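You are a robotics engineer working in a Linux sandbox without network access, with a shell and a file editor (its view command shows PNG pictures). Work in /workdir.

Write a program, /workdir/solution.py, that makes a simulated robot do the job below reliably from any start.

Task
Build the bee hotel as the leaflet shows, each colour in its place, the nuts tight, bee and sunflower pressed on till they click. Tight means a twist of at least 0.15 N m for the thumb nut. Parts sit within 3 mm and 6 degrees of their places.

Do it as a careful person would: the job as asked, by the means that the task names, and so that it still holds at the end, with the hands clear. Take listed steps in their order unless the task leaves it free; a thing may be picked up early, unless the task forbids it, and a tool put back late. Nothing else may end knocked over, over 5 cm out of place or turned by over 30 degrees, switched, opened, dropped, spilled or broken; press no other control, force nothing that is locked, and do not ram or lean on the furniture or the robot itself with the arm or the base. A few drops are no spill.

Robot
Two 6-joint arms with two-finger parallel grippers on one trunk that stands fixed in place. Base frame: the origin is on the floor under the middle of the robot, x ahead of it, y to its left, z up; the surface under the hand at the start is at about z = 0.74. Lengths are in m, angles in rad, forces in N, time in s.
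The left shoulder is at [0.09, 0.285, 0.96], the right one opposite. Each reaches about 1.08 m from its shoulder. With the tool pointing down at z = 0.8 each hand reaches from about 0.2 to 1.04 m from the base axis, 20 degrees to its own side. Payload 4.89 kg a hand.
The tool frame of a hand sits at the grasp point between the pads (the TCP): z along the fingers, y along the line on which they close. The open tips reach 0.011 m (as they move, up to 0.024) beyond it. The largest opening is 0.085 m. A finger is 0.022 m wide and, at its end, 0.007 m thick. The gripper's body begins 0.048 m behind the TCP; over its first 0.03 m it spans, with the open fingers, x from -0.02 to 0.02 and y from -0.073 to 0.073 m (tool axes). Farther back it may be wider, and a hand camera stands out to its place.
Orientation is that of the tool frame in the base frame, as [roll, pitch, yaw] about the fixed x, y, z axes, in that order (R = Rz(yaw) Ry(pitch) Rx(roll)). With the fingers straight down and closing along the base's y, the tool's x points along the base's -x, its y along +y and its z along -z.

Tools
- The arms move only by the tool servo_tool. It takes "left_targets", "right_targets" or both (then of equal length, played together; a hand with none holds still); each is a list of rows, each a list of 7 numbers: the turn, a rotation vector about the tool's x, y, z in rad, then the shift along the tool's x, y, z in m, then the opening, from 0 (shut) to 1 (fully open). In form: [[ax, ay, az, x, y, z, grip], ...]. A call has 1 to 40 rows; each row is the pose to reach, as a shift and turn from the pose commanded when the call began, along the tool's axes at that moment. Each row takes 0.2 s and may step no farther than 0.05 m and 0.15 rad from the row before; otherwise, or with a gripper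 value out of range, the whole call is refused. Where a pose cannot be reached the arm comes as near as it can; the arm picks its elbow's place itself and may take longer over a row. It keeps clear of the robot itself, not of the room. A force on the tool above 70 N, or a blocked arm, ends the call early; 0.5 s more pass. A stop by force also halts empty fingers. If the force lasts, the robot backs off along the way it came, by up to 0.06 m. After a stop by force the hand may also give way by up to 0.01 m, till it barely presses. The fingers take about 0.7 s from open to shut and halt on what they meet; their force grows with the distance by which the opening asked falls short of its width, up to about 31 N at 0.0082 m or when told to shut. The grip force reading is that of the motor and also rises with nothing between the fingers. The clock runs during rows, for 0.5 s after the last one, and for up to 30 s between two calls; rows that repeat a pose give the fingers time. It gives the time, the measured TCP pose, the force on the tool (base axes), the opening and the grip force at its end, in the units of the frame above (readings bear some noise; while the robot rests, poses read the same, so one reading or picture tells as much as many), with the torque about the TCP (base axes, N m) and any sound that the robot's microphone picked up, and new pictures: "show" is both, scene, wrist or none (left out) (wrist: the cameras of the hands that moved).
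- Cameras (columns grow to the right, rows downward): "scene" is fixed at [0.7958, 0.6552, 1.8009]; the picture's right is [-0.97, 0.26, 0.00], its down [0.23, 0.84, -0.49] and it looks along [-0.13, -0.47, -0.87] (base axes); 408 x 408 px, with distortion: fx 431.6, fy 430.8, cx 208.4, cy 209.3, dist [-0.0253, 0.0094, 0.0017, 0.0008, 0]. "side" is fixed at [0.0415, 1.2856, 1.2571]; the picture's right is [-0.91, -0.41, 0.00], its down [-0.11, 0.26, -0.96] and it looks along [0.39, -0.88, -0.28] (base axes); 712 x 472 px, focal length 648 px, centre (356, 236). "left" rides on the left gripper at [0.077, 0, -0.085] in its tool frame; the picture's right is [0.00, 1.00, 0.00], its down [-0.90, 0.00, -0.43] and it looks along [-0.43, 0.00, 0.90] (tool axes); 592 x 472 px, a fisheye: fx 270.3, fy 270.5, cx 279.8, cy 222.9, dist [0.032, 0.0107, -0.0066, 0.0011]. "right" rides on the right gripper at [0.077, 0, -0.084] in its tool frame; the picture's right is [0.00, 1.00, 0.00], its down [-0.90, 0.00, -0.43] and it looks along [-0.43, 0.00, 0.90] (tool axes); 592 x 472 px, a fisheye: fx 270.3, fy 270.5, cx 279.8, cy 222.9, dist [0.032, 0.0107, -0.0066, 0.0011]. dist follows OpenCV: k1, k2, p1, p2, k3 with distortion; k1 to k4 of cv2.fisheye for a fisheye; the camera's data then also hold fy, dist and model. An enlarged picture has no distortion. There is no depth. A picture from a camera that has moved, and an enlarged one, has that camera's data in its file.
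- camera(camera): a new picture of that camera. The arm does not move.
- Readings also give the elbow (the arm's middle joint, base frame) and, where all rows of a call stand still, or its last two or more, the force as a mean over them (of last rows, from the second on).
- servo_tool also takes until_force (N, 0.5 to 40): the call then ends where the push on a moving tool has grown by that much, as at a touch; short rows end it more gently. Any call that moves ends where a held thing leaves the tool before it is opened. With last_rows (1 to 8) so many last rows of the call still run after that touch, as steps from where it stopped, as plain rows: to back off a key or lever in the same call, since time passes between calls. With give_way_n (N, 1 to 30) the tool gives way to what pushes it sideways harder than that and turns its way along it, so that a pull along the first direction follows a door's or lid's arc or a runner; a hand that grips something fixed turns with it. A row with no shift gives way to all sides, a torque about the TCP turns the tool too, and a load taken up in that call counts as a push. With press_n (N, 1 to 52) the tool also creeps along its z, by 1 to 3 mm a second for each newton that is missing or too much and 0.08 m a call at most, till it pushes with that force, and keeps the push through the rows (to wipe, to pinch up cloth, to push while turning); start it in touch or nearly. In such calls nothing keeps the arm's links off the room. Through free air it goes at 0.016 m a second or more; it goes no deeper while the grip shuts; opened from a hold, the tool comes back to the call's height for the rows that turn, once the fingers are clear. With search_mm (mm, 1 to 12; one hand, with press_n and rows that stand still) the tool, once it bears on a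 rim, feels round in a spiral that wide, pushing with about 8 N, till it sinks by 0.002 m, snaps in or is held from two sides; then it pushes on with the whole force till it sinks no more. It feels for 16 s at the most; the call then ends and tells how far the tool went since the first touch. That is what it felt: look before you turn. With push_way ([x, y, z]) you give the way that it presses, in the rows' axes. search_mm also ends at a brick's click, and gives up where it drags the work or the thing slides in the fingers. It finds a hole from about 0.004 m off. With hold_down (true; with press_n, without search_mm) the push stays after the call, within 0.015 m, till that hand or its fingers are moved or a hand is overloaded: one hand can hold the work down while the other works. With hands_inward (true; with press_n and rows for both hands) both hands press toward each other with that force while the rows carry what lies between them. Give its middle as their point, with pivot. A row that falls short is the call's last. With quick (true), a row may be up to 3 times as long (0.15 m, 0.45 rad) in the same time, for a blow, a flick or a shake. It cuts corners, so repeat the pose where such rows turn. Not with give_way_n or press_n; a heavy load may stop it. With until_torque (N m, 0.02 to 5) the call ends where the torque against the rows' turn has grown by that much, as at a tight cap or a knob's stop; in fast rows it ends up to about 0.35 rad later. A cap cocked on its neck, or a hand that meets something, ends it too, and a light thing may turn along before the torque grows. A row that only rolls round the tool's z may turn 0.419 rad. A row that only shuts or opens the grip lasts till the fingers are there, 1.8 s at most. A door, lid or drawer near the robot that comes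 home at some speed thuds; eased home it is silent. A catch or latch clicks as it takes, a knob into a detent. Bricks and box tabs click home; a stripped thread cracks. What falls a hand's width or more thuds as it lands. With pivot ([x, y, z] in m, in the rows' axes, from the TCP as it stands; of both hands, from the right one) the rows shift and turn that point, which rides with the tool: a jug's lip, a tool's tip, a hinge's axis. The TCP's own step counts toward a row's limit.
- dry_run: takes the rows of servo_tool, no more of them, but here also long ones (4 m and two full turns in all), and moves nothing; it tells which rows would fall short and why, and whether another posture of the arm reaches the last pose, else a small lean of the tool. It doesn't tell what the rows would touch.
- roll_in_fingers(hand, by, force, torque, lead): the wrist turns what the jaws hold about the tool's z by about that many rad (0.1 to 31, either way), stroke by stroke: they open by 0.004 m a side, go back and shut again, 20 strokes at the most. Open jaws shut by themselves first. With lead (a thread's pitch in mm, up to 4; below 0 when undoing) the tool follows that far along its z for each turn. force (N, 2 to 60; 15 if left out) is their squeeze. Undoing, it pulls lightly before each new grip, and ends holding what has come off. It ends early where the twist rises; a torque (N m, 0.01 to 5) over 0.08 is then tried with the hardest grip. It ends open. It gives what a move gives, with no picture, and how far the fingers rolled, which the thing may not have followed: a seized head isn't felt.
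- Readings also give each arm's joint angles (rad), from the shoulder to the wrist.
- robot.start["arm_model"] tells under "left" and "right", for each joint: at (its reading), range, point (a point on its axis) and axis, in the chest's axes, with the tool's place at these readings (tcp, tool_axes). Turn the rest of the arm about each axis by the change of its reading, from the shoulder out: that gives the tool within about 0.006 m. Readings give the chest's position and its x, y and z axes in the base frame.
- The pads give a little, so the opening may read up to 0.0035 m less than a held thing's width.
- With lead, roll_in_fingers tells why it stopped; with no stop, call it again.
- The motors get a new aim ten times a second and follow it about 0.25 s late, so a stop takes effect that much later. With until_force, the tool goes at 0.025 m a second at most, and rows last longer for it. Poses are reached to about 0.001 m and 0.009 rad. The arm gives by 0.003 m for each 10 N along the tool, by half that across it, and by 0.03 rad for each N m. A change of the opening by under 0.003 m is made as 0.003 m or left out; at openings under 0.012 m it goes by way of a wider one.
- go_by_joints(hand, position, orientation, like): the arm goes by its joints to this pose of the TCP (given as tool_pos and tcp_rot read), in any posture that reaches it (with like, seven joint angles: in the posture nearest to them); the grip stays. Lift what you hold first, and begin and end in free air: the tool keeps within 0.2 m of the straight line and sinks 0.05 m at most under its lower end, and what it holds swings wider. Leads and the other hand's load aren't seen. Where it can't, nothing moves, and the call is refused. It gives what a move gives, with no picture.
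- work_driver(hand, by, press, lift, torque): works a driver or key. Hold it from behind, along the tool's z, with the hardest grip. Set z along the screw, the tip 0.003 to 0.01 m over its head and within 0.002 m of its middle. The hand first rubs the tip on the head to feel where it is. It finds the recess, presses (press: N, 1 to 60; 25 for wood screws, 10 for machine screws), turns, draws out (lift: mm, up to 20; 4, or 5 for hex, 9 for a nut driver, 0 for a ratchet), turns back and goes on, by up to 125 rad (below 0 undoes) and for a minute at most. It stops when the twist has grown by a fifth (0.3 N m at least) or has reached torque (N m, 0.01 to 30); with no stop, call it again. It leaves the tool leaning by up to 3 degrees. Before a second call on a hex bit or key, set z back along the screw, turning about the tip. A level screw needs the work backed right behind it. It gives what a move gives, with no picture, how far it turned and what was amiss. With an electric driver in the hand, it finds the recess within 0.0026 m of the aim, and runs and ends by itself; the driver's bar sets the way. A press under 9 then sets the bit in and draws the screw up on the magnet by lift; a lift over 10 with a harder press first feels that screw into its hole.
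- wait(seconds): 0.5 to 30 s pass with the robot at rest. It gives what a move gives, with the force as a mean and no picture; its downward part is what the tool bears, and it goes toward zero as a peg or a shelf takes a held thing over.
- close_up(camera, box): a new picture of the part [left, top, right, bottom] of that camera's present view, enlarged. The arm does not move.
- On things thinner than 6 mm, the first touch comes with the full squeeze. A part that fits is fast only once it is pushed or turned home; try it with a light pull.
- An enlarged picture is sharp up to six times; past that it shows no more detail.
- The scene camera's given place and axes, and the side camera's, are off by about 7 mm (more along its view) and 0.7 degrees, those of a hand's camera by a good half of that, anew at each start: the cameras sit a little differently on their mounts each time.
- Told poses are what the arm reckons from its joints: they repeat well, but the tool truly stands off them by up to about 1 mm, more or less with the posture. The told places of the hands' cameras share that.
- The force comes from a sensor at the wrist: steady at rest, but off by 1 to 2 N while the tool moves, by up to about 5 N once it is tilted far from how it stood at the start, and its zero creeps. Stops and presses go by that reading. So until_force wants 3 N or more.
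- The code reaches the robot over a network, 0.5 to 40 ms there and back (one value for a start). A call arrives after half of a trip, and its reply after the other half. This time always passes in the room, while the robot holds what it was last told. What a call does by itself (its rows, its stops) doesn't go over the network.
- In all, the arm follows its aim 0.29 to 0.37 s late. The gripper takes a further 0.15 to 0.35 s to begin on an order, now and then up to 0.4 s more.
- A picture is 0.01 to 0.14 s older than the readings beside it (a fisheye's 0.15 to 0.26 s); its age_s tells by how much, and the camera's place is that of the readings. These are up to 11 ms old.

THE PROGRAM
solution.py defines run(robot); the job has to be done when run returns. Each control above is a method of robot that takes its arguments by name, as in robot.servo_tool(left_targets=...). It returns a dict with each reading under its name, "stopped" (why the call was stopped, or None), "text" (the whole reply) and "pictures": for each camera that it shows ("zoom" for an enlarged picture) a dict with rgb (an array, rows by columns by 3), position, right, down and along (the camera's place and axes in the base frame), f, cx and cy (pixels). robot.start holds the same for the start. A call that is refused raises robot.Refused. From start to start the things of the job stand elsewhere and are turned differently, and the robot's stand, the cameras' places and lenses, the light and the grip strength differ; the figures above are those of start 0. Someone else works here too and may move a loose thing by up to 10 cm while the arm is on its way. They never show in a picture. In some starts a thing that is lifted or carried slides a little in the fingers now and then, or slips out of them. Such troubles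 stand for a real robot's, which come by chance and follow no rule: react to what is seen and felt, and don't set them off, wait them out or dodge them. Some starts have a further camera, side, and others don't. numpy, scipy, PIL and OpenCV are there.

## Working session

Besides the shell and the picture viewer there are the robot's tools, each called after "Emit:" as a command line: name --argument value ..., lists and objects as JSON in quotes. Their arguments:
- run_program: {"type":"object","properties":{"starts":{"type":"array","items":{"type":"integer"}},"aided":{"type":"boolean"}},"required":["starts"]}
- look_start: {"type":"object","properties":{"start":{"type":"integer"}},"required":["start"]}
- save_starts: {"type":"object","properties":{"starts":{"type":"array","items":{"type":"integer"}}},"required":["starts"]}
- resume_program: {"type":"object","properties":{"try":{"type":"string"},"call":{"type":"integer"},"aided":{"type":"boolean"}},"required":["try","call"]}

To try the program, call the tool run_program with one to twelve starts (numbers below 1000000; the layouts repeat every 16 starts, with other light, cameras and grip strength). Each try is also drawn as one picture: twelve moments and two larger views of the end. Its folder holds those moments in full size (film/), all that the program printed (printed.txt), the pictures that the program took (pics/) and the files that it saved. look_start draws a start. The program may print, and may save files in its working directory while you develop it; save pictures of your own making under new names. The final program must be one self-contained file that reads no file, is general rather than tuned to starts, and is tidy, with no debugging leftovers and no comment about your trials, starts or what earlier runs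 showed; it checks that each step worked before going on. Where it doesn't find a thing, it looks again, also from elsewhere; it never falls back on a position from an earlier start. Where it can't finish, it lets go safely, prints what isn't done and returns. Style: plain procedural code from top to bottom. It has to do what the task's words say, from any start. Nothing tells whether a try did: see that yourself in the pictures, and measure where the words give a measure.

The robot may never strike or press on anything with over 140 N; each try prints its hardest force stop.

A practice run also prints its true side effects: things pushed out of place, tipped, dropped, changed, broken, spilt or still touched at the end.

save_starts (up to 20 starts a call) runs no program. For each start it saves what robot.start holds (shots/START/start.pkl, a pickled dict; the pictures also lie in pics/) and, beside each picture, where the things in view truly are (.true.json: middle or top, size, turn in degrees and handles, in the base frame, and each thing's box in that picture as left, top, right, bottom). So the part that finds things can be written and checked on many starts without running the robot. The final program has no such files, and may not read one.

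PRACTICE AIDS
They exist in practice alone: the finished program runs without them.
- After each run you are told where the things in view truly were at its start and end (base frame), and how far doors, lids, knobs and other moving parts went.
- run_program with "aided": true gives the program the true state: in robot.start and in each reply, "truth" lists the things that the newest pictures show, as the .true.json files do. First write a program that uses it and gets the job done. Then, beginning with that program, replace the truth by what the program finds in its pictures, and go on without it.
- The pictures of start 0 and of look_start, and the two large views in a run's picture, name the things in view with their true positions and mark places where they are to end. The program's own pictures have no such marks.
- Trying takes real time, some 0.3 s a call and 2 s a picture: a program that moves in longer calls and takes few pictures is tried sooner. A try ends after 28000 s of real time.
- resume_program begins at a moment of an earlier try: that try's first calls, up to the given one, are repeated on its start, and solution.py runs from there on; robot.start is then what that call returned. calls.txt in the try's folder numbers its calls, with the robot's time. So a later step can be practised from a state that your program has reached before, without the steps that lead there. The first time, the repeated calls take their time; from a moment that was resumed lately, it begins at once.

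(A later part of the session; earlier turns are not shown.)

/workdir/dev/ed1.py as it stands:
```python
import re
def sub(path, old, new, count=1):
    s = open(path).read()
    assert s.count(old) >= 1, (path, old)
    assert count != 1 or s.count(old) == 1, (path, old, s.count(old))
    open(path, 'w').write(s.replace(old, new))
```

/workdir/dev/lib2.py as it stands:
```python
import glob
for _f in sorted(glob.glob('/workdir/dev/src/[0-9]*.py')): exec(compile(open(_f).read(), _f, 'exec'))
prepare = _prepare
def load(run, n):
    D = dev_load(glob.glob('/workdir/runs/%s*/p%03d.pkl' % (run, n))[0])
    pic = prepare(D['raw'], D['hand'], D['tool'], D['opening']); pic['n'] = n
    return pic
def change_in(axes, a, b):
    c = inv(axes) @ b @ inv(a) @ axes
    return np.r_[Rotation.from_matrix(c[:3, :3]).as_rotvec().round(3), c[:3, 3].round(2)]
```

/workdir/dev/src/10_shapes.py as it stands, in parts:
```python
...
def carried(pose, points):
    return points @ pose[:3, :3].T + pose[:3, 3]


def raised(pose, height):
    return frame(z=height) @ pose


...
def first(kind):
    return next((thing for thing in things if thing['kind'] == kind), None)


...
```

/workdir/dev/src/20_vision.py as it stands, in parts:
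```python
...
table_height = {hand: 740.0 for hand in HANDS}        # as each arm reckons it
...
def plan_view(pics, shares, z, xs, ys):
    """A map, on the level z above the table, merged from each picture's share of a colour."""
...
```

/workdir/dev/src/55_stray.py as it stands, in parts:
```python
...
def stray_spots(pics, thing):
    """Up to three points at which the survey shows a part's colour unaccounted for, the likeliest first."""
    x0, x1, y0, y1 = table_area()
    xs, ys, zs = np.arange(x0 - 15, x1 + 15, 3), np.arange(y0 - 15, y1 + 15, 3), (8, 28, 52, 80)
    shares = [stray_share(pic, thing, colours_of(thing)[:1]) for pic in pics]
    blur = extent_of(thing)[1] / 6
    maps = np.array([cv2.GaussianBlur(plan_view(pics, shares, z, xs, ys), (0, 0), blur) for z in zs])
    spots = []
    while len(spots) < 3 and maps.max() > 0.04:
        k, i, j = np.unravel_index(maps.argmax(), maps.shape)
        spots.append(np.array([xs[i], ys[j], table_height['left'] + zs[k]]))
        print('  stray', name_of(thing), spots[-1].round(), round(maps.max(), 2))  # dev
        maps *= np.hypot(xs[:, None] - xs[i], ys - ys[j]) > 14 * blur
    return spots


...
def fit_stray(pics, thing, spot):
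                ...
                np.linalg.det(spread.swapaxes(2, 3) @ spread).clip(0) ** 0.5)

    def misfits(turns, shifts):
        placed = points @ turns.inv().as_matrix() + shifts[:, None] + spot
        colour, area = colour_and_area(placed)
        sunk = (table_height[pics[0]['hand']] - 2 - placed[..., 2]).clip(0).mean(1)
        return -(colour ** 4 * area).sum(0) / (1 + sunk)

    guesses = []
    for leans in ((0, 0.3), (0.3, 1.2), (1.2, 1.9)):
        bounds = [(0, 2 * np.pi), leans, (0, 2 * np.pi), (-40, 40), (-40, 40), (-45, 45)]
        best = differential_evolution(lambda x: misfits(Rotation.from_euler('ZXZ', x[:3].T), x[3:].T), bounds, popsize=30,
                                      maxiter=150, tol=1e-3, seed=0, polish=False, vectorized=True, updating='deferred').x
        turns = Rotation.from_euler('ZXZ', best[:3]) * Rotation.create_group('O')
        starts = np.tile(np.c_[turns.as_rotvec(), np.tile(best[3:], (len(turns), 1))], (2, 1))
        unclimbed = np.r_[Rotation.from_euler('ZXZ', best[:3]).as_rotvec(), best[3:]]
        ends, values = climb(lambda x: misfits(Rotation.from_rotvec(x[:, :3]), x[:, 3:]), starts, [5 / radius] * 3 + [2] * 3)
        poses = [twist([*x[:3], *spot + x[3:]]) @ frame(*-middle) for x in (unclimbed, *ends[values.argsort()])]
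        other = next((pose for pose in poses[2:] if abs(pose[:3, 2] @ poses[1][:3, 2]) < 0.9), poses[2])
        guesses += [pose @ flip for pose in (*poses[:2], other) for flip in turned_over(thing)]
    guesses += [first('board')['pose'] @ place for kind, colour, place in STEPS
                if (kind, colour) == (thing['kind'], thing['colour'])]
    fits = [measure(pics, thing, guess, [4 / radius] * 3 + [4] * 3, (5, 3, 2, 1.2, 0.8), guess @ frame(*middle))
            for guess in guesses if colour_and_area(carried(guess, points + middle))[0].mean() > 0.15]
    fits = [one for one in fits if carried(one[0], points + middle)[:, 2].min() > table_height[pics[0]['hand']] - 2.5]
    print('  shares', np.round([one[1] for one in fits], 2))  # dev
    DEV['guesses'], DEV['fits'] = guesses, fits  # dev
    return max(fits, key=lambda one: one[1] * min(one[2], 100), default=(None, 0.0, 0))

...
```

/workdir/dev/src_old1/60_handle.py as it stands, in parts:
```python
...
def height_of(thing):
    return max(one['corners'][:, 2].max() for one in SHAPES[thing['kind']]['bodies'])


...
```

```bash
cd /workdir/runs; for s in 0 7 3 12; do echo == $s; grep -E "^(Trouble|Stopped|pinch|drag|hand over|set down|draw|  examine|The )" 026_start$s/log.txt | cut -c1-150; done
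```

```text
== 0
Trouble: TUMBLED nut
  examine nut share 0.88 hits 386 middle [501.7 250.5   7.6] lean 3.14 up in part [-0. -0. -1.] (x045 call 99)
pinch nut left 25.8 cost 56.5 tilt 0.78 after 2.36
set down nut [507. 247. 754.]
  examine nut share 0.89 hits 352 middle [514.7 250.4  13.2] lean 1.58 up in part [ 0.71  0.71 -0.01] (x052 call 122)
pinch nut left 25.8 cost 7.0 tilt 0.79 after 0.79
set down nut [513. 250. 744.]
  examine nut share 0.95 hits 334 middle [511.1 250.4   6.8] lean 0.01 up in part [-0.    0.01  1.  ] (x059 call 145)
Trouble: TUMBLED sunflower
Trouble: TUMBLED bee
  examine sunflower share 0.87 hits 414 middle [ 462.2 -259.     8.7] lean 2.44 up in part [ 0.23 -0.6  -0.76] (x081 call 204)
  examine bee share 0.93 hits 370 middle [ 453.3 -170.8    6.7] lean 0.01 up in part [0.01 0.   1.  ] (x086 call 216)
pinch sunflower right 37.0 cost 39.6 tilt 0.64 after 1.83
set down sunflower [ 438. -293.  752.]
  examine sunflower share 0.90 hits 404 middle [ 438.5 -289.5    7. ] lean 0.00 up in part [ 0. -0.  1.] (x093 call 239)
Trouble: TUMBLED sunflower
Trouble: TUMBLED bee
  examine sunflower share 0.93 hits 415 middle [ 316.8 -335.2    7.1] lean 0.00 up in part [-0. -0.  1.] (x114 call 295)
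  examine bee share 0.70 hits 276 middle [ 442.6 -185.2    8.4] lean 1.58 up in part [ 0.18 -0.98 -0.01] (x119 call 307)
pinch bee right 32.0 cost 30.4 tilt 0.18 after 1.57
set down bee [ 464. -204.  746.]
  examine bee share 0.91 hits 357 middle [ 463.3 -204.9    6.6] lean 0.02 up in part [-0.02  0.01  1.  ] (x126 call 330)
Trouble: TUMBLED nut
  examine nut share 0.87 hits 383 middle [443.7 266.3   7.6] lean 3.14 up in part [-0.01 -0.   -1.  ] (x145 call 378)
pinch nut left 25.8 cost 56.5 tilt 0.78 after 2.36
set down nut [507. 247. 753.]
  examine nut share 0.91 hits 357 middle [514.  250.4  13.2] lean 1.59 up in part [ 0.83 -0.56 -0.02] (x152 call 402)
pinch nut left 25.8 cost 7.6 tilt 0.81 after 0.79
set down nut [513. 250. 744.]
  examine nut share 0.97 hits 339 middle [513.1 249.5   7.1] lean 0.01 up in part [ 0.01 -0.    1.  ] (x159 call 425)
Trouble: TUMBLED rim
  examine rim share 0.69 hits 1139 middle [ 469.8 -420.2    7.4] lean 0.00 up in part [-0. -0.  1.] (x179 call 474)
== 7
Trouble: TUMBLED nut
  examine nut share 0.90 hits 397 middle [643.7 147.6   7.4] lean 3.13 up in part [-0.01  0.01 -1.  ] (x045 call 98)
pinch nut right 25.8 cost 56.6 tilt 0.80 after 2.36
set down nut [596. 152. 754.]
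  examine nut share 0.98 hits 390 middle [604.5 149.6  12.6] lean 1.57 up in part [ 0.73 -0.68 -0.  ] (x052 call 124)
pinch nut left 25.8 cost 7.6 tilt 0.79 after 0.79
set down nut [628. 125. 746.]
  examine nut share 0.99 hits 347 middle [627.7 125.3   6.7] lean 0.01 up in part [0.01 0.01 1.  ] (x059 call 147)
Trouble: TUMBLED sunflower
Trouble: TUMBLED bee
  examine sunflower share 0.94 hits 426 middle [ 573.8 -180.9    7.4] lean 0.01 up in part [0. 0. 1.] (x082 call 206)
  examine bee share 0.87 hits 324 middle [639.8 -94.5   8.8] lean 1.57 up in part [-0.15 -0.99  0.01] (x087 call 218)
pinch bee left 32.0 cost 30.2 tilt 0.15 after 1.57
set down bee [502. 152. 746.]
  examine bee share 0.94 hits 374 middle [502.  152.3   6.9] lean 0.01 up in part [-0.01  0.01  1.  ] (x094 call 243)
Trouble: TUMBLED sunflower
Trouble: TUMBLED bee
  examine sunflower share 0.62 hits 279 middle [ 668.9 -125.9   20.9] lean 0.10 up in part [-0.09 -0.03  1.  ] (x115 call 298)
  examine bee share 0.94 hits 377 middle [ 647.1 -194.3    7.1] lean 0.02 up in part [0.02 0.   1.  ] (x120 call 310)
Trouble: TUMBLED nut
  examine sunflower share 0.93 hits 396 middle [ 668.9 -126.5    8. ] lean 3.14 up in part [-0. -0. -1.] (x139 call 356)
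  examine nut share 0.99 hits 394 middle [652.  148.3  13.3] lean 1.56 up in part [0.27 0.96 0.01] (x144 call 369)
pinch nut left 25.8 cost 7.0 tilt 0.78 after 0.79
set down nut [603. 150. 744.]
  examine nut share 0.99 hits 346 middle [603.7 150.1   6.8] lean 0.02 up in part [ 0.01 -0.01  1.  ] (x151 call 393)
pinch sunflower right 37.0 cost 55.9 tilt 0.79 after 2.36
set down sunflower [ 536. -204.  753.]
  examine sunflower share 0.68 hits 289 middle [ 512.1 -190.6   20.5] lean 0.10 up in part [0.1  0.03 1.  ] (x158 call 416)
Trouble: TUMBLED rim
  examine rim share 0.29 hits 402 middle [ 445.4 -411.1   51.9] lean 2.46 up in part [ 0.34 -0.53 -0.78] (x178 call 464)
  examine rim share 0.20 hits 287 middle [ 574.8 -435.3   37.9] lean 2.69 up in part [-0.01 -0.44 -0.9 ] (x183 call 476)
  examine sunflower share 0.93 hits 402 middle [ 512.6 -190.7    7.9] lean 3.13 up in part [-0.    0.01 -1.  ] (x188 call 487)
pinch sunflower left 37.0 cost 55.8 tilt 0.78 after 2.36
set down sunflower [ 536. -196.  753.]
Trouble: the left hand was held up on its way: stopped in row 17 (left hand): the held thing left the tool; the commanded pose is now the measured one
  examine rim share 0.28 hits 383 middle [ 442.6 -406.9   53.8] lean 2.50 up in part [ 0.23  0.56 -0.8 ] (x206 call 536)
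  examine rim share 0.19 hits 284 middle [ 576.1 -427.5   33.1] lean 2.77 up in part [-0.01 -0.36 -0.93] (x211 call 548)
  examine sunflower share 0.93 hits 419 middle [ 466.9 -181.5    7.6] lean 0.00 up in part [0. 0. 1.] (x216 call 559)
== 3
Trouble: TUMBLED nut
  examine nut share 0.95 hits 381 middle [ 590.5 -253.9   14.3] lean 1.58 up in part [ 0.33  0.94 -0.  ] (x045 call 97)
pinch nut right 25.8 cost 7.5 tilt 0.79 after 0.79
set down nut [ 528. -250.  744.]
  examine nut share 0.95 hits 326 middle [ 527.7 -249.4    8.1] lean 0.04 up in part [-0.03 -0.02  1.  ] (x052 call 120)
Trouble: TUMBLED sunflower
Trouble: TUMBLED bee
  examine sunflower share 0.94 hits 418 middle [500.3 296.6   7.4] lean 0.01 up in part [-0.   -0.01  1.  ] (x074 call 181)
  examine bee share 0.92 hits 283 middle [447.7 316.8   8.4] lean 3.13 up in part [ 0.   -0.01 -1.  ] (x079 call 193)
pinch bee left 32.0 cost 56.8 tilt 0.80 after 2.36
Trouble: the fingers missed the bee.
  examine bee share 0.92 hits 281 middle [487.9 407.    8.3] lean 3.14 up in part [ 0. -0. -1.] (x097 call 237)
pinch bee left 32.0 cost 56.7 tilt 0.79 after 2.36
set down bee [452. 131. 752.]
  examine bee share 0.66 hits 258 middle [455.6 130.9   8.2] lean 1.52 up in part [-0.17  0.98  0.05] (x104 call 260)
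pinch bee left 32.0 cost 30.4 tilt 0.17 after 1.57
set down bee [454. 129. 745.]
  examine bee share 0.92 hits 365 middle [451.4 133.5   7. ] lean 0.01 up in part [ 0.   -0.01  1.  ] (x111 call 283)
Trouble: TUMBLED sunflower
Trouble: TUMBLED bee
  examine sunflower share 0.91 hits 408 middle [494.9 292.8   7.6] lean 0.00 up in part [-0.  0.  1.] (x132 call 337)
  examine bee share 0.90 hits 275 middle [500.3 247.2   7.9] lean 3.12 up in part [ 0.01  0.02 -1.  ] (x137 call 349)
pinch bee left 32.0 cost 65.6 tilt 0.55 after 2.62
set down bee [453. 131. 753.]
  examine bee share 0.84 hits 311 middle [456.6 124.4   8.6] lean 1.57 up in part [-0.16 -0.99  0.  ] (x144 call 371)
pinch bee left 32.0 cost 30.3 tilt 0.16 after 1.57
set down bee [454. 129. 745.]
  examine bee share 0.91 hits 360 middle [453.  131.5   7. ] lean 0.02 up in part [-0.01  0.01  1.  ] (x151 call 394)
Trouble: TUMBLED nut
  examine nut share 0.87 hits 384 middle [ 539.8 -225.3    8.5] lean 3.12 up in part [ 0.    0.02 -1.  ] (x170 call 440)
pinch nut right 25.8 cost 56.5 tilt 0.76 after 2.36
set down nut [ 521. -250.  753.]
  examine nut share 0.95 hits 377 middle [ 530.1 -253.3   13.7] lean 1.58 up in part [-0.81  0.59 -0.  ] (x177 call 463)
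pinch nut right 25.8 cost 7.8 tilt 0.80 after 0.79
set down nut [ 528. -250.  744.]
  examine nut share 0.94 hits 325 middle [ 529.9 -251.     8.1] lean 0.05 up in part [-0.04  0.03  1.  ] (x184 call 486)
Trouble: TUMBLED rim
  examine rim share 0.15 hits 213 middle [ 345.7 -401.7   44. ] lean 2.62 up in part [ 0.22 -0.45 -0.87] (x203 call 532)
  examine rim share 0.08 hits 100 middle [ 468.3 -437.2   55. ] lean 2.47 up in part [-0.36 -0.51 -0.78] (x208 call 544)
== 12
Trouble: TUMBLED nut
  examine nut share 0.96 hits 331 middle [ 507.7 -163.2    7. ] lean 0.03 up in part [-0.03  0.01  1.  ] (x045 call 97)
Trouble: TUMBLED sunflower
Trouble: TUMBLED bee
  examine sunflower share 0.90 hits 405 middle [474.7 260.4   7.2] lean 0.00 up in part [0. 0. 1.] (x067 call 156)
  examine bee share 0.93 hits 367 middle [510.6 245.1   6.8] lean 0.02 up in part [ 0.01 -0.01  1.  ] (x072 call 168)
Trouble: TUMBLED sunflower
Trouble: TUMBLED bee
  examine sunflower share 0.92 hits 417 middle [ 496.7 -297.6    7.2] lean 0.00 up in part [0. 0. 1.] (x093 call 222)
  examine bee share 0.84 hits 314 middle [462.1 261.7   8.8] lean 1.59 up in part [-0.15 -0.99 -0.02] (x098 call 234)
pinch bee right 32.0 cost 30.2 tilt 0.15 after 1.57
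set down bee [478. 222. 746.]
  examine bee share 0.92 hits 367 middle [479.1 220.6   6.7] lean 0.01 up in part [ 0.   -0.01  1.  ] (x105 call 260)
Trouble: TUMBLED nut
  examine nut share 0.89 hits 390 middle [ 554.  -147.9    7.6] lean 3.12 up in part [-0.02 -0.01 -1.  ] (x124 call 306)
pinch nut right 25.8 cost 56.7 tilt 0.81 after 2.36
set down nut [ 555. -194.  753.]
  examine nut share 0.93 hits 370 middle [ 552.8 -200.6   12.7] lean 1.55 up in part [0.03 1.   0.02] (x131 call 330)
pinch nut right 25.8 cost 7.3 tilt 0.76 after 0.79
set down nut [ 553. -150.  744.]
  examine nut share 0.98 hits 336 middle [ 553.4 -150.5    6.8] lean 0.04 up in part [0.02 0.03 1.  ] (x138 call 353)
```

```bash
cd /workdir/runs; for s in 0 7 3; do grep -E "stray rim|examine rim|find rim" 026_start$s/log.txt | cut -c1-150; done; diff ../dev/src_old4/55_stray.py ../dev/src/55_stray.py; cat ../dev/reg2.py; python3 - <<'E'
import cv2, numpy as np
a=[cv2.imread('/workdir/runs/'+f) for f in ('026_start7/x178.jpg','026_start3/x203.jpg','026_start7/x115.jpg')]
cv2.imwrite('/tmp/a.jpg', cv2.resize(np.vstack(a),None,fx=.75,fy=.75,interpolation=cv2.INTER_AREA))
E
```

```text
  find rim 0.78 [ 886. -456.] 30.0
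  find rim 0.78 [ 886. -456.] 30.0
  find rim 0.79 [ 886. -456.] 30.0
  find rim 0.77 [ 886. -456.] 30.0
  find rim 0.79 [ 886. -456.] 30.0
  stray rim [ 477. -428.  747.] 0.4
  examine rim share 0.69 hits 1139 middle [ 469.8 -420.2    7.4] lean 0.00 up in part [-0. -0.  1.] (x179 call 474)
  find rim 0.83 [ 704. -518.] 18.0
  find rim 0.82 [ 704. -518.] 18.0
  find rim 0.83 [ 704. -518.] 18.0
  find rim 0.82 [ 704. -518.] 18.0
  find rim 0.83 [ 704. -518.] 18.0
  stray rim [ 405. -425.  747.] 0.46
  stray rim [ 615. -446.  747.] 0.12
  examine rim share 0.29 hits 402 middle [ 445.4 -411.1   51.9] lean 2.46 up in part [ 0.34 -0.53 -0.78] (x178 call 464)
  examine rim share 0.20 hits 287 middle [ 574.8 -435.3   37.9] lean 2.69 up in part [-0.01 -0.44 -0.9 ] (x183 call 476)
  stray rim [ 405. -425.  747.] 0.46
  stray rim [ 615. -446.  747.] 0.12
  examine rim share 0.28 hits 383 middle [ 442.6 -406.9   53.8] lean 2.50 up in part [ 0.23  0.56 -0.8 ] (x206 call 536)
  examine rim share 0.19 hits 284 middle [ 576.1 -427.5   33.1] lean 2.77 up in part [-0.01 -0.36 -0.93] (x211 call 548)
  find rim 0.83 [ 682. -446.] 6.0
  find rim 0.82 [ 682. -446.] 6.0
  find rim 0.84 [ 682. -446.] 6.0
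  find rim 0.83 [ 682. -446.] 6.0
  find rim 0.83 [ 682. -446.] 6.0
  find rim 0.83 [ 682. -446.] 6.0
  stray rim [ 305. -415.  746.] 0.47
  stray rim [ 515. -436.  746.] 0.12
  examine rim share 0.15 hits 213 middle [ 345.7 -401.7   44. ] lean 2.62 up in part [ 0.22 -0.45 -0.87] (x203 call 532)
  examine rim share 0.08 hits 100 middle [ 468.3 -437.2   55. ] lean 2.47 up in part [-0.36 -0.51 -0.78] (x208 call 544)
5c5
<     return {'rim': ['teal'], 'nut': ['yellow'], 'sunflower': ['yellow', 'brown'], 'bee': ['yellow', 'black', 'white'],
---
>     return {'rim': ['teal'], 'nut': ['yellow', 'glare'], 'sunflower': ['yellow', 'brown'], 'bee': ['yellow', 'black', 'white'],
36a37,46
> def climb(misfits, starts, steps):
>     """Improves each of the starts by itself, in random steps that get smaller."""
>     chance, best, values = np.random.default_rng(0), starts.copy(), misfits(starts)
>     for size in np.geomspace(1, 0.1, 100):
>         tried = best + size * np.array(steps) * chance.standard_normal(best.shape)
>         new = misfits(tried)
>         best[new < values], values = tried[new < values], np.minimum(new, values)
>     return best, values
> 
> 
61c71
<         bounds = [(0, 2 * np.pi), leans, (0, 2 * np.pi), (-radius, radius), (-radius, radius), (-45, 45)]
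---
>         bounds = [(0, 2 * np.pi), leans, (0, 2 * np.pi), (-40, 40), (-40, 40), (-45, 45)]
65,66c75,80
<         guesses += [twist([*turn.as_rotvec(), *spot + best[3:]]) @ frame(*-middle)
<                     for turn in turns[misfits(turns, best[None, 3:]).argsort()[:8]]]
---
>         starts = np.tile(np.c_[turns.as_rotvec(), np.tile(best[3:], (len(turns), 1))], (2, 1))
>         unclimbed = np.r_[Rotation.from_euler('ZXZ', best[:3]).as_rotvec(), best[3:]]
>         ends, values = climb(lambda x: misfits(Rotation.from_rotvec(x[:, :3]), x[:, 3:]), starts, [5 / radius] * 3 + [2] * 3)
>         poses = [twist([*x[:3], *spot + x[3:]]) @ frame(*-middle) for x in (unclimbed, *ends[values.argsort()])]
>         other = next((pose for pose in poses[2:] if abs(pose[:3, 2] @ poses[1][:3, 2]) < 0.9), poses[2])
>         guesses += [pose @ flip for pose in (*poses[:2], other) for flip in turned_over(thing)]
70a85
>     fits = [one for one in fits if carried(one[0], points + middle)[:, 2].min() > table_height[pics[0]['hand']] - 2.5]
import sys, re, time
exec(open('/workdir/dev/lib2.py').read())
print = lambda *a, **k: None
os.chdir('/workdir/pics')
for f in sorted(glob.glob('/workdir/runs/%s*/ex*.pkl' % sys.argv[1])):
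    E = pickle.load(open(f, 'rb')); run_ = f.split('/')[-2]
    old = [l for l in open(f.rsplit('/', 1)[0] + '/log.txt') if '(x%03d ' % E['ns'][-1] in l]
    if not old or not re.search(sys.argv[2], run_ + old[0]): continue
    pics = [load(run_ + '/..//' + run_, n) if False else None for n in E['ns']]
    pics = []
    for n in E['ns']:
        D = dev_load('/workdir/runs/%s/p%03d.pkl' % (run_, n)); pic = prepare(D['raw'], D['hand'], D['tool'], D['opening']); pic['n'] = n; pics.append(pic)
    thing = things[E['at']]; t0 = time.process_time()
    if E['spot'][2] > 815 and 'white' in old[0] and abs(E['spot'][1]) > 360: continue
    pose, share, hits = fit_stray(pics, thing, E['spot'])
    o = re.search(r'examine (.*) share (\S+) hits (\d+) middle \[(.*?)\] lean (\S+)', old[0])
    if pose is None: builtins.print(run_, E['ns'][-1], o.group(1), o.group(2), '-> none'); continue
    thing['pose'] = pose; m = middle_of(thing) - [0, 0, table_height['left']]
    builtins.print(run_[4:], E['ns'][-1], o.group(1), o.group(2), '-> %.2f' % share, hits, m.round(1), 'moved %.1f' % norm(m - np.array(o.group(4).split(), float)), 'lean %.2f' % lean_of(pose), 'good %d/%d' % (sum(x[1] > share - .06 for x in DEV['fits']), len(DEV['fits'])), '%.1fs' % (time.process_time() - t0))
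    if len(sys.argv) > 3: dev_examined(pics, thing, E['spot'], pose, share, hits)
```

View /tmp/a.jpg

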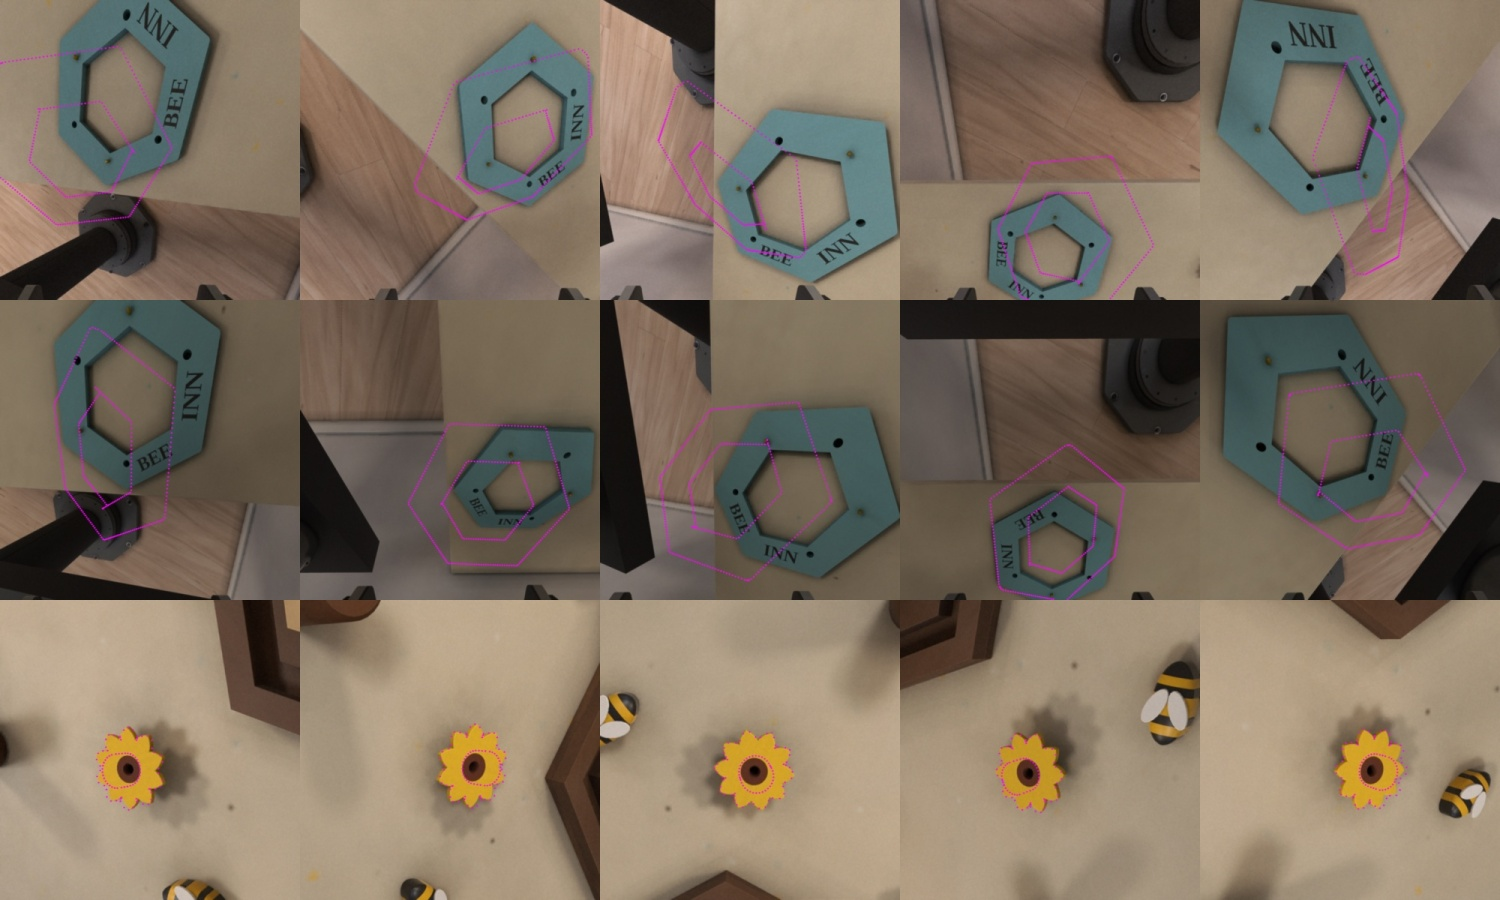

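```bash
cd /workdir/dev; cat src/10_shapes.py
```

```text
"""Builds the bee hotel: canes, wall slats, rim, thumb nuts, sunflower and bee.

Lengths are in mm and poses are 4 x 4 matrices in the base frame; only the calls to the
robot use metres. A thing's own frame has its origin under its middle, with z up.
"""
import contextlib
import itertools

import cv2
import numpy as np
from numpy.linalg import inv, norm
from scipy.optimize import differential_evolution
from scipy.spatial import ConvexHull, cKDTree
from scipy.spatial.transform import Rotation

HANDS = ('left', 'right')
UP = np.array([0.0, 0.0, 1.0])


# ---------------------------------------------------------------- geometry

def frame(x=0.0, y=0.0, z=0.0, yaw=0.0):
    c, s = np.cos(yaw), np.sin(yaw)
    return np.array([[c, -s, 0, x], [s, c, 0, y], [0, 0, 1, z], [0, 0, 0, 1.0]])


def twist(six):
    """The pose that turns by six[:3] (a rotation vector) and shifts by six[3:]."""
    pose = np.eye(4)
    pose[:3, :3] = Rotation.from_rotvec(six[:3]).as_matrix()
    pose[:3, 3] = six[3:]
    return pose


def carried(pose, points):
    return points @ pose[:3, :3].T + pose[:3, 3]


def raised(pose, height):
    return frame(z=height) @ pose


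def yaw_of(pose):
    return np.arctan2(pose[1, 0], pose[0, 0])


def lean_of(pose):
    return np.arccos(np.clip(pose[2, 2], -1, 1))


def wrapped(angle):
    return (angle + np.pi) % (2 * np.pi) - np.pi


def polar(radius, degrees):
    return radius * np.cos(np.radians(degrees)), radius * np.sin(np.radians(degrees))


def oval(a, b=None, at=(0, 0), turn=0.0, corners=32):
    t = np.arange(corners) * 2 * np.pi / corners
    return np.c_[a * np.cos(t), (b or a) * np.sin(t)] @ frame(yaw=turn)[:2, :2].T + at


def hexagon(apothem):
    return oval(apothem / np.cos(np.pi / 6), turn=np.pi / 6, corners=6)


def oblong(x0, x1, y0, y1):
    return np.array([[x0, y0], [x1, y0], [x1, y1], [x0, y1]], float)


def at_height(outline, z):
    return np.c_[outline, np.full(len(outline), float(z))]


def along(path, gap):
    """Evenly spread points on a closed path, and the path's direction at each."""
    points, ways = [], []
    for a, b in zip(path, np.roll(path, -1, 0)):
        count = max(1 if len(path) > 6 else 6, round(norm(b - a) / gap))
        points.append(a + np.outer((np.arange(count) + 0.5) / count, b - a))
        ways.append(np.tile((b - a) / norm(b - a), (count, 1)))
    return np.vstack(points), np.vstack(ways)


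def body(outline, z0, z1, top=None):
    """A convex body: its faces, for sight lines, and points all over it, for clearances."""
    low, high = at_height(outline, z0), at_height(outline if top is None else top, z1)
    faces = np.unique(ConvexHull(np.vstack([low, high])).equations.round(5), axis=0)
    rings = [low + (high - low) * t for t in np.linspace(0, 1, int((z1 - z0) / 9) + 2)]
    rings += [high.mean(0) + (high - high.mean(0)) * t for t in (0.25, 0.5, 0.75)]
    points = np.vstack([np.vstack([ring, along(ring, 5)[0]]) for ring in rings])
    keep = np.unique((points / 3).round(), axis=0, return_index=True)[1]
    return dict(faces=faces, points=points[keep], corners=np.vstack([low, high]))


def hidden(points, eye, pose, bodies, margin):
    """Which points the bodies, grown by the margin, hide from the eye."""
    points, eye = carried(inv(pose), points), carried(inv(pose), eye)
    result = np.zeros(len(points), bool)
    for one in bodies:
        normals, offsets = one['faces'][:, :3], one['faces'][:, 3]
        rate = (eye - points) @ normals.T + 1e-9
        t = (margin - offsets - points @ normals.T) / rate
        result |= np.where(rate < 0, t, 0).max(1).clip(0) < np.where(rate > 0, t, 1).min(1)
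    return result


# ---------------------------------------------------------------- the kit
# bodies: convex pieces.  walls: upright outlines, seen as silhouettes.  lines: edges between
# two colours.  paint: (colour, weight, outline, height), with weights below 0 for "not here".

STUD_RADIUS = 61.5
STUD_ANGLES = (90, 210, 330)
SOCKETS = [(0, 0)] + [polar(29, a) for a in range(0, 360, 60)]
STUDS = [polar(STUD_RADIUS, a) for a in STUD_ANGLES]
PEGS = [polar(STUD_RADIUS, a) for a in (30, 150)]
SLAT = np.array([[-40, -5], [40, -5], [34.3, 5], [-34.3, 5]])
WINGS = [oval(7.5, 3.6, (-1, 4.8 * side), -0.48 * side, 20) for side in (1, -1)]
PETALS = np.array([polar(r, a + b) for a in range(0, 360, 36)
                   for r, b in ((18.8, 0), (16.6, 10.5), (13.9, 18), (16.6, 25.5))])
RIM_SIDES = [np.vstack([np.roll(hexagon(78), -k, 0)[:2], np.roll(hexagon(46), -k, 0)[1::-1]])
             for k in range(6)]

SHAPES = {
    'cane': dict(
        bodies=[body(oval(11.8, corners=16), 0.8, 53.6)],
        walls=[(oval(11.8), 0.8, 53.6)],
        lines=[at_height(oval(5), z) for z in (0, 55)],
        paint=[('own', 0.6, oval(8), 55), ('own', 0.2, oval(8), 38), ('own', 0.2, oval(8), 20),
               ('own', -0.3, oval(1.5), 55), ('own', -0.5, oval(16), 55)]),
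    'slat': dict(
        bodies=[body(SLAT, 0, 66)],
        walls=[(SLAT, 0, 66)],
        lines=[],
        paint=[('own', 0.7, oblong(-33, 33, -2.5, 2.5), 66), ('own', 0.3, oblong(-33, 33, -2.5, 2.5), 45),
               ('own', -0.7, oblong(-46, 46, -10, 10), 66)]),
    'rim': dict(
        bodies=[body(side, 0, 9) for side in RIM_SIDES] + [body(oval(2, at=p, corners=6), 9, 15) for p in PEGS],
        walls=[(hexagon(78), 0, 9), (hexagon(46)[::-1], 0, 9)],
        lines=[at_height(oval(3.6, at=p, corners=12), 9) for p in STUDS],
        paint=[('teal', 0.45, hexagon(74.5), 9), ('teal', 0.45, hexagon(49), 9),
               ('teal', -0.5, hexagon(83), 9), ('teal', -0.5, hexagon(41), 9)]
        + [('black', 0.03, oval(16, 3.5, polar(62, a), np.radians(a + 90)), 9) for a in (240, 300)]
        + [('black', 0.013, oval(1.5, at=p), 9) for p in STUDS]),
    'nut': dict(
        bodies=[body(oval(12.9, corners=16), 4.6, 13.4), body(oval(8, corners=16), 0, 4.6)],
        walls=[(oval(12.9), 4.6, 13.4), (oval(8, corners=16), 0, 4.6)],
        lines=[at_height(oval(3.3), z) for z in (0, 14)],
        paint=[('yellow', 0.5, oval(6), 14), ('yellow', 0.5, oval(10), 14), ('yellow', -0.6, oval(17.5), 8),
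               ('brown', -0.5, oval(5.5), 14), ('black', -0.5, oval(8), 14), ('white', -0.5, oval(6), 14)]),
    'sunflower': dict(
        bodies=[body(oval(13.9, corners=10, turn=np.pi / 10), 0.8, 4.0), body(oval(7.5, corners=16), 4.1, 12.9),
                body(oval(6.5, corners=8), 13, 15.3, oval(4.5, corners=8))],
        walls=[(PETALS, 0.8, 4.0), (oval(7.5), 4.1, 12.9)],
        lines=[at_height(oval(6.3), 0.4)],
        paint=[('yellow', 0.4, oval(12.5), 3), ('yellow', 0.1, oval(16, corners=10), 3), ('brown', 0.5, oval(4), 14),
               ('yellow', -0.1, oval(18, corners=10, turn=np.pi / 10), 3), ('yellow', -0.5, oval(23), 3)]),
    'bee': dict(
        bodies=[body(oval(16, 8.4, corners=16), 0, 10.5), body(oval(14, 7, corners=8), 10.5, 14.3, oval(8, 4, corners=8))],
        walls=[(oval(16, 8.4), 0, 10.5)],
        lines=[at_height(wing, 14.9) for wing in WINGS] + [at_height(oval(2.3, corners=12), 0)],
        paint=[('white', 0.2, oval(4.5, 1.5, (-1, 4.8 * side), -0.48 * side), 15) for side in (1, -1)]
        + [('black', 0.2, oval(1, 3, (13, 0)), 11), ('black', 0.1, oval(0.5, 2, (-14, 0)), 10),
           ('yellow', 0.15, oval(0.5, 4, (8.7, 0)), 13), ('yellow', 0.15, oval(0.5, 4, (-10, 0)), 12),
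           ('table', 0.6, oval(23, 17), 8), ('table', -0.6, oval(12, 5), 11), ('yellow', -0.4, oval(1, 3, (13, 0)), 11)]),
    'board': dict(
        bodies=[body(hexagon(82), 0, 16), body(hexagon(47), 16, 46), body(oblong(-13, 13, 85, 120), 0, 5)]
        + [body(oval(3, at=p, corners=8), 16, 90) for p in STUDS],
        walls=[(hexagon(82), 0, 16), (hexagon(47), 16, 46)],
        lines=[at_height(oval(12.3, at=p, corners=24), 46) for p in SOCKETS] + [at_height(hexagon(70.85), 16)],
        paint=[('brown', 0.6, hexagon(77), 16), ('brown', 0.2, oblong(-8, 8, 98, 114), 5),
               ('wood', 0.2, hexagon(44), 46), ('brown', -0.6, hexagon(89), 10)]),
    'rack': dict(
        bodies=[body(oblong(-52, 52, -60, 60), 0, 18)],
        walls=[(oblong(-52, 52, -60, 60), 0.5, 18)],
        lines=[],
        paint=[('wood', 0.6, oblong(-47, 47, -55, 55), 18), ('wood', -0.6, oblong(-60, 60, -68, 68), 14)]),
    'leaflet': dict(
        bodies=[body(oblong(0, 200, -211, 211), 0, 262, oblong(148, 152, -211, 211))],
        walls=[],
        lines=[np.array([[0, -211, 2], [150, -211, 263], [150, 211, 263], [0, 211, 2.0]])],
        paint=[('white', 0.25, oblong(z * 0.577 - 1, z * 0.577 + 1, -204, 204), z) for z in (8, 60)]
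        + [('white', 0.125, oval(1, 4, (z * 0.577, y)), z) for z in (8, 60) for y in (-202, 202)]
        + [('white', -0.125, oval(1, 4, (z * 0.577, y)), z) for z in (8, 60) for y in (-224, 224)]
        + [('white', -0.5, oblong(-12, -10, -204, 204), 0)]),
    'table': dict(
        bodies=[], walls=[], lines=[],
        paint=[('table', 1.0, oblong(-380, 380, -630, 630), 0), ('table', -1.0, oblong(-420, 420, -670, 670), 0)]),
}
RACK_SLOTS = [frame(0, y, 8) for y in (-42, 0, 42)]

# The things on the table. One that rests in a rack or on the board has that as its holder,
# and its pose is then given in the holder's frame.
things = []


def new_thing(kind, colour=None, pose=None, holder=None):
    return dict(kind=kind, colour=colour, pose=np.eye(4) if pose is None else pose, holder=holder,
                done=False, fallen=False, moves=0, tries=0)


def pose_of(thing):
    return thing['pose'] if thing['holder'] is None else pose_of(thing['holder']) @ thing['pose']


def set_pose(thing, pose):
    thing['pose'] = pose if thing['holder'] is None else inv(pose_of(thing['holder'])) @ pose


def points_of(some_things):
    return np.vstack([np.zeros((0, 3))] + [carried(pose_of(thing), one['points'])
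                                           for thing in some_things for one in SHAPES[thing['kind']]['bodies']])


def extent_of(thing):
    """A thing's middle, in its own frame, and how far it reaches from there."""
    points = points_of([new_thing(thing['kind'])])
    middle = (points.min(0) + points.max(0)) / 2
    return middle, norm(points - middle, axis=1).max()


def middle_of(thing):
    return carried(pose_of(thing), extent_of(thing)[0])


def turned_over(thing):
    """Poses, in a thing's own frame, that leave its middle in place: as it is, and half a turn about x, y and z."""
    middle = frame(*extent_of(thing)[0])
    return [middle @ twist([*np.pi * axis, 0, 0, 0]) @ inv(middle) for axis in np.eye(4)[:, 1:]]


def same_ways_up(thing):
    """Those of these poses in which a part can be fitted: canes and slats go in either way up."""
    return turned_over(thing)[:3 if thing['kind'] in ('cane', 'slat') else 1:2]


def load_of(holder):
    return [thing for thing in things if thing['holder'] is holder]


def name_of(thing):
    return ' '.join(word for word in (thing['colour'], thing['kind']) if word)


def first(kind):
    return next((thing for thing in things if thing['kind'] == kind), None)


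def all_like(kind, colour):
    return [thing for thing in things if (thing['kind'], thing['colour']) == (kind, colour)]


def forget(thing):
    things[:] = others_than(thing)


def others_than(thing):
    return [other for other in things if other is not thing]
```

```bash
cd /workdir/dev; cat > /tmp/e.py <<'E'
exec(open('/workdir/dev/ed1.py').read().split('\n\n\n')[0]) if False else None
def sub(path, old, new):
    s = open(path).read(); assert s.count(old) == 1, (s.count(old), old); open(path, 'w').write(s.replace(old, new))
P='/workdir/dev/src/55_stray.py'
sub(P, "cv2.GaussianBlur(plan_view(pics, shares, z, xs, ys), (0, 0), blur) for z in zs])", "gaussian_filter(plan_view(pics, shares, z, xs, ys), blur, mode='constant') for z in zs])")
sub('/workdir/dev/src/10_shapes.py', "from scipy.optimize import", "from scipy.ndimage import gaussian_filter\nfrom scipy.optimize import")
sub(P, "(0, 2 * np.pi), (-40, 40), (-40, 40), (-45, 45)]", "(0, 2 * np.pi), (-reach, reach), (-reach, reach), (-45, 45)]")
sub(P, "    guesses = []\n", "    def height_of(pose):\n        return carried(pose, points + middle)[:, 2].min() - table_height[pics[0]['hand']]\n\n    guesses, reach = [], max(40, radius)\n")
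sub(P, "    guesses += [first('board')['pose'] @ place for", "    guesses += [raised(guess, -height_of(guess)) for guess in guesses if height_of(guess) > 5]\n    guesses += [first('board')['pose'] @ place for")
sub(P, "if carried(one[0], points + middle)[:, 2].min() > table_height[pics[0]['hand']] - 2.5]", "if height_of(one[0]) > -2.5]")
E
python3 /tmp/e.py; head -5 /tmp/e.py | tail -4 > sub.py; cat sub.py; cat src/20_vision.py | sed -n 1,175p
```

```text
def sub(path, old, new):
    s = open(path).read(); assert s.count(old) == 1, (s.count(old), old); open(path, 'w').write(s.replace(old, new))
P='/workdir/dev/src/55_stray.py'
sub(P, "cv2.GaussianBlur(plan_view(pics, shares, z, xs, ys), (0, 0), blur) for z in zs])", "gaussian_filter(plan_view(pics, shares, z, xs, ys), blur, mode='constant') for z in zs])")
# ---------------------------------------------------------------- pictures

# Ranges of lightness, red over green and blue over green, as logarithms against the table top.
COLOURS = {
    'table': ((-0.9, 0.6), (-0.05, 0.05), (-0.06, 0.06)),
    'green': ((-1.6, 0.6), (-1.0, -0.07), (-2.0, -0.14)),
    'teal': ((-1.2, 0.6), (-2.0, -0.17), (0.02, 1.0)),
    'beige': ((-0.75, 0.6), (0.0, 0.21), (-0.42, -0.14)),
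    'wood': ((-0.8, 0.6), (0.035, 0.2), (-0.32, -0.05)),
    'brown': ((-2.0, -0.5), (0.11, 1.0), (-0.42, 0.1)),
    'yellow': ((-1.3, 0.9), (0.02, 0.6), (-3.0, -0.45)),
    'white': ((-0.7, 0.9), (-0.13, 0.04), (0.05, 0.3)),
    'glare': ((0.2, 3.0), (-0.35, 0.1), (-0.6, 0.03)),
    'black': ((-5.0, -0.75), (-0.4, 0.13), (-0.3, 0.5)),
}
SOFTNESS = (0.25, 0.05, 0.06)

camera_error = {hand: np.eye(4) for hand in HANDS}    # true camera pose in the frame of the told one
table_tint = {}                                       # the table's hue as each camera sees it
table_height = {hand: 740.0 for hand in HANDS}        # as each arm reckons it


def fingertip_reach(opening):
    """How far the fingertips stand beyond the TCP; the fingers swing on 57 mm links."""
    return np.sqrt(57.1 ** 2 - (opening / 2 - 4.9) ** 2) - 32.5


def gripper_boxes(opening):
    """The hand as boxes (x0, x1, y0, y1, z0, z1) in the tool frame, from the two pads back to the wrist."""
    tip, y = fingertip_reach(opening), opening / 2
    finger = [(11, y, y + 7, tip - 38, tip), (8, y, y + 13, tip - 38, tip - 6), (13, y, y + 19, tip - 44, tip - 34),
              (15, y, y + 32, tip - 60, tip - 42), (20, min(y, 10), min(y + 48, 70), tip - 76, tip - 56)]
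    return np.array([[-x, x, *sorted((side * y0, side * y1)), z0, z1] for x, y0, y1, z0, z1 in finger for side in (1, -1)]
                    + [[-20, 20, -72, 72, -100, -48], [-42, 42, -44, 44, -190, -96], [-60, 60, -60, 60, -310, -180],
                       [62, 99, -14, 14, -118, -81], [-56, -30, -17, 17, -122, -79]])


def camera_pose(pic):
    return pic['told'] @ camera_error[pic['hand']]


def project(pic, points, camera=None):
    q = carried(inv(camera_pose(pic) if camera is None else camera), points)
    off_axis = np.hypot(q[:, 0], q[:, 1]) + 1e-9
    angle = np.arctan2(off_axis, q[:, 2])
    return q[:, :2] * (lens_radius(pic, angle) / off_axis)[:, None] * pic['focal'] + pic['centre']


def lens_radius(pic, angle):
    if pic['fisheye'] is None:
        return np.tan(np.minimum(angle, 1.5))
    return angle * np.polyval([*pic['fisheye'][::-1], 1], np.minimum(angle, 1.5) ** 2)


def sight_lines(pic, pixels):
    """Unit vectors, in the base frame, along which these pixels look."""
    flat = (pixels - pic['centre']) / pic['focal']
    radius = norm(flat, axis=1) + 1e-9
    angles = np.linspace(0, 1.45, 400)
    angle = np.interp(radius, lens_radius(pic, angles), angles)
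    return np.c_[flat * (np.sin(angle) / radius)[:, None], np.cos(angle)] @ camera_pose(pic)[:3, :3].T


def sample(image, pixels):
    return cv2.remap(image, pixels.astype(np.float32), None, cv2.INTER_LINEAR)


def prepare(raw, hand, tool, opening, load=()):
    """A hand camera's picture with its geometry, the part that the gripper leaves clear, and its tints."""
    u, _, vt = np.linalg.svd(np.c_[raw['right'], raw['down'], raw['along']])
    told = frame(*np.array(raw['position']) * 1000)
    told[:3, :3] = u @ vt
    pic = dict(hand=hand, told=told, tool=tool, centre=np.array([raw['cx'], raw['cy']]),
               focal=np.array([raw['f'], raw.get('fy', raw['f'])]),
               fisheye=raw['dist'] if raw.get('model') == 'fisheye' else None,
               rgb=cv2.GaussianBlur(raw['rgb'].astype(np.float32), (0, 0), 0.8))
    height, width = raw['rgb'].shape[:2]
    grid = np.stack(np.meshgrid(np.arange(2, width, 4), np.arange(2, height, 4)), -1)
    rays = sight_lines(pic, grid.reshape(-1, 2))
    eye = camera_pose(pic)[:3, 3]
    boxes = [dict(faces=np.c_[np.vstack([np.eye(3), -np.eye(3)]), np.r_[-box[1::2], box[::2]]])
             for box in gripper_boxes(opening)[:11]]
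    clear = ~hidden(eye + 400 * rays, eye, tool, boxes, 1.0)
    for thing in load:
        clear &= ~hidden(eye + 400 * rays, eye, pose_of(thing), SHAPES[thing['kind']]['bodies'], 5.0)
    if pic['fisheye'] is not None:
        clear &= rays @ told[:3, 2] > np.cos(1.03)
    small = cv2.erode(clear.reshape(grid.shape[:2]).astype(np.float32), np.ones((3, 3)))
    pic['clear'] = cv2.resize(small, (width, height))
    logs = np.log(pic['rgb'] + 8)
    tints = np.dstack([logs[..., 1], logs[..., 0] - logs[..., 1], logs[..., 2] - logs[..., 1]])
    seen = tints[2::4, 2::4].reshape(-1, 3)[clear]
    if hand not in table_tint:
        table_tint[hand] = np.median(tints[2::4, 2::4].reshape(-1, 3)[clear & (rays[:, 2] < -0.85)], axis=0)[1:]
    hue = table_tint[hand]
    for _ in range(3):
        bare = (norm(seen[:, 1:] - hue, axis=1) < 0.045) & (seen[:, 0] > np.percentile(seen[:, 0], 90) - 0.7)
        if bare.sum() > 200:
            hue = np.median(seen[bare, 1:], axis=0)
    lightness = np.percentile(seen[bare, 0], 60) if bare.sum() > 200 else np.percentile(seen[:, 0], 85)
    pic['tints'] = cv2.split((tints - np.r_[lightness, hue]).astype(np.float32))
    return pic


def share_of(pic, colour):
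    """For each pixel, from 0 to 1, how far it has this colour."""
    share = 1.0
    for tint, (low, high), soft in zip(pic['tints'], COLOURS[colour], SOFTNESS):
        share = share * np.clip(np.minimum(tint - low, high - tint) / soft + 0.5, 0, 1)
    return share


# ---------------------------------------------------------------- finding things by their colours

def paint_of(thing):
    """The colours of a thing, and of what rests in it, as (colour, weight, points in its frame)."""
    marks = []
    for one in [thing] + load_of(thing):
        place = np.eye(4) if one is thing else one['pose']
        for colour, weight, outline, z in SHAPES[one['kind']]['paint']:
            points = at_height(outline, z)
            points = along(points, 2)[0] if len(outline) < 10 else points
            marks.append((one['colour'] if colour == 'own' else colour, weight, carried(place, points)))
    total = sum(weight for _, weight, _ in marks if weight > 0)
    return [(colour, weight / total, points) for colour, weight, points in marks]


def plan_view(pics, shares, z, xs, ys):
    """A map, on the level z above the table, merged from each picture's share of a colour."""
    knots = [np.linspace(axis[0], axis[-1], len(axis) // 5 + 2) for axis in (xs, ys)]
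    among_knots = np.dstack(np.meshgrid(np.linspace(0, len(knots[1]) - 1, len(ys)), np.linspace(0, len(knots[0]) - 1, len(xs))))
    total, weights = 0.0, 1e-3
    for pic, share in zip(pics, shares):
        points = np.stack(np.meshgrid(*knots, [table_height[pic['hand']] + z], indexing='ij'), -1).reshape(-1, 3)
        steepness = (pic['told'][2, 3] - points[:, 2]) / norm(points - pic['told'][:3, 3], axis=1)
        at_knots = np.c_[project(pic, points), steepness ** 4].reshape(len(knots[0]), -1, 3)
        at_cells = sample(at_knots.astype(np.float32), among_knots)
        weight = sample(pic['clear'], at_cells[..., :2]) * at_cells[..., 2]
        total, weights = total + weight * sample(share, at_cells[..., :2]), weights + weight
    return total / weights


def match(pics, thing, area, cell, yaws, base=0.0, avoid=()):
    """The upright pose, with its middle within the area, at which the thing's colours fit best."""
    marks = paint_of(thing)
    half = int(max(norm(points[:, :2], axis=1).max() for _, _, points in marks) / cell) + 1
    xs = np.arange(area[0] - half * cell, area[1] + (half + 1) * cell, cell)
    ys = np.arange(area[2] - half * cell, area[3] + (half + 1) * cell, cell)
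    layers = {}
    for colour, weight, points in marks:
        layers.setdefault((colour, round(points[:, 2].mean() + base)), []).append((weight, points))
    maps = {(colour, z): plan_view(pics, (share_of(pic, colour) for pic in pics), z, xs, ys) for colour, z in layers}
    xs, ys = xs[half:-half], ys[half:-half]
    taken = np.zeros((len(xs), len(ys)), np.uint8)
    for other in avoid:
        for one in SHAPES[other['kind']]['bodies']:
            corners = (carried(pose_of(other), one['corners'])[:, :2] - [xs[0], ys[0]]) / cell
            cv2.fillConvexPoly(taken, cv2.convexHull(corners[:, ::-1].round().astype(np.int32)), 1)
    taken = cv2.dilate(taken, np.ones((3, 3), np.uint8), iterations=max(1, int(7 / cell)))
    best = -np.inf, None
    for yaw in yaws:
        score = -9.0 * taken
        for key, parts in layers.items():
            kernel = np.zeros((2 * half + 1, 2 * half + 1), np.float32)
            for weight, points in parts:
                cells = (carried(frame(yaw=yaw), points)[:, :2] / cell).round().astype(int) + half
                np.add.at(kernel, (cells[:, 0], cells[:, 1]), weight / len(points))
            score = score + cv2.matchTemplate(maps[key], kernel, cv2.TM_CCORR)
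        i, j = np.unravel_index(score.argmax(), score.shape)
        if score[i, j] > best[0]:
            best = float(score[i, j]), frame(xs[i], ys[j], table_height[pics[0]['hand']] + base, yaw)
    return best


def around(pose, radius):
```

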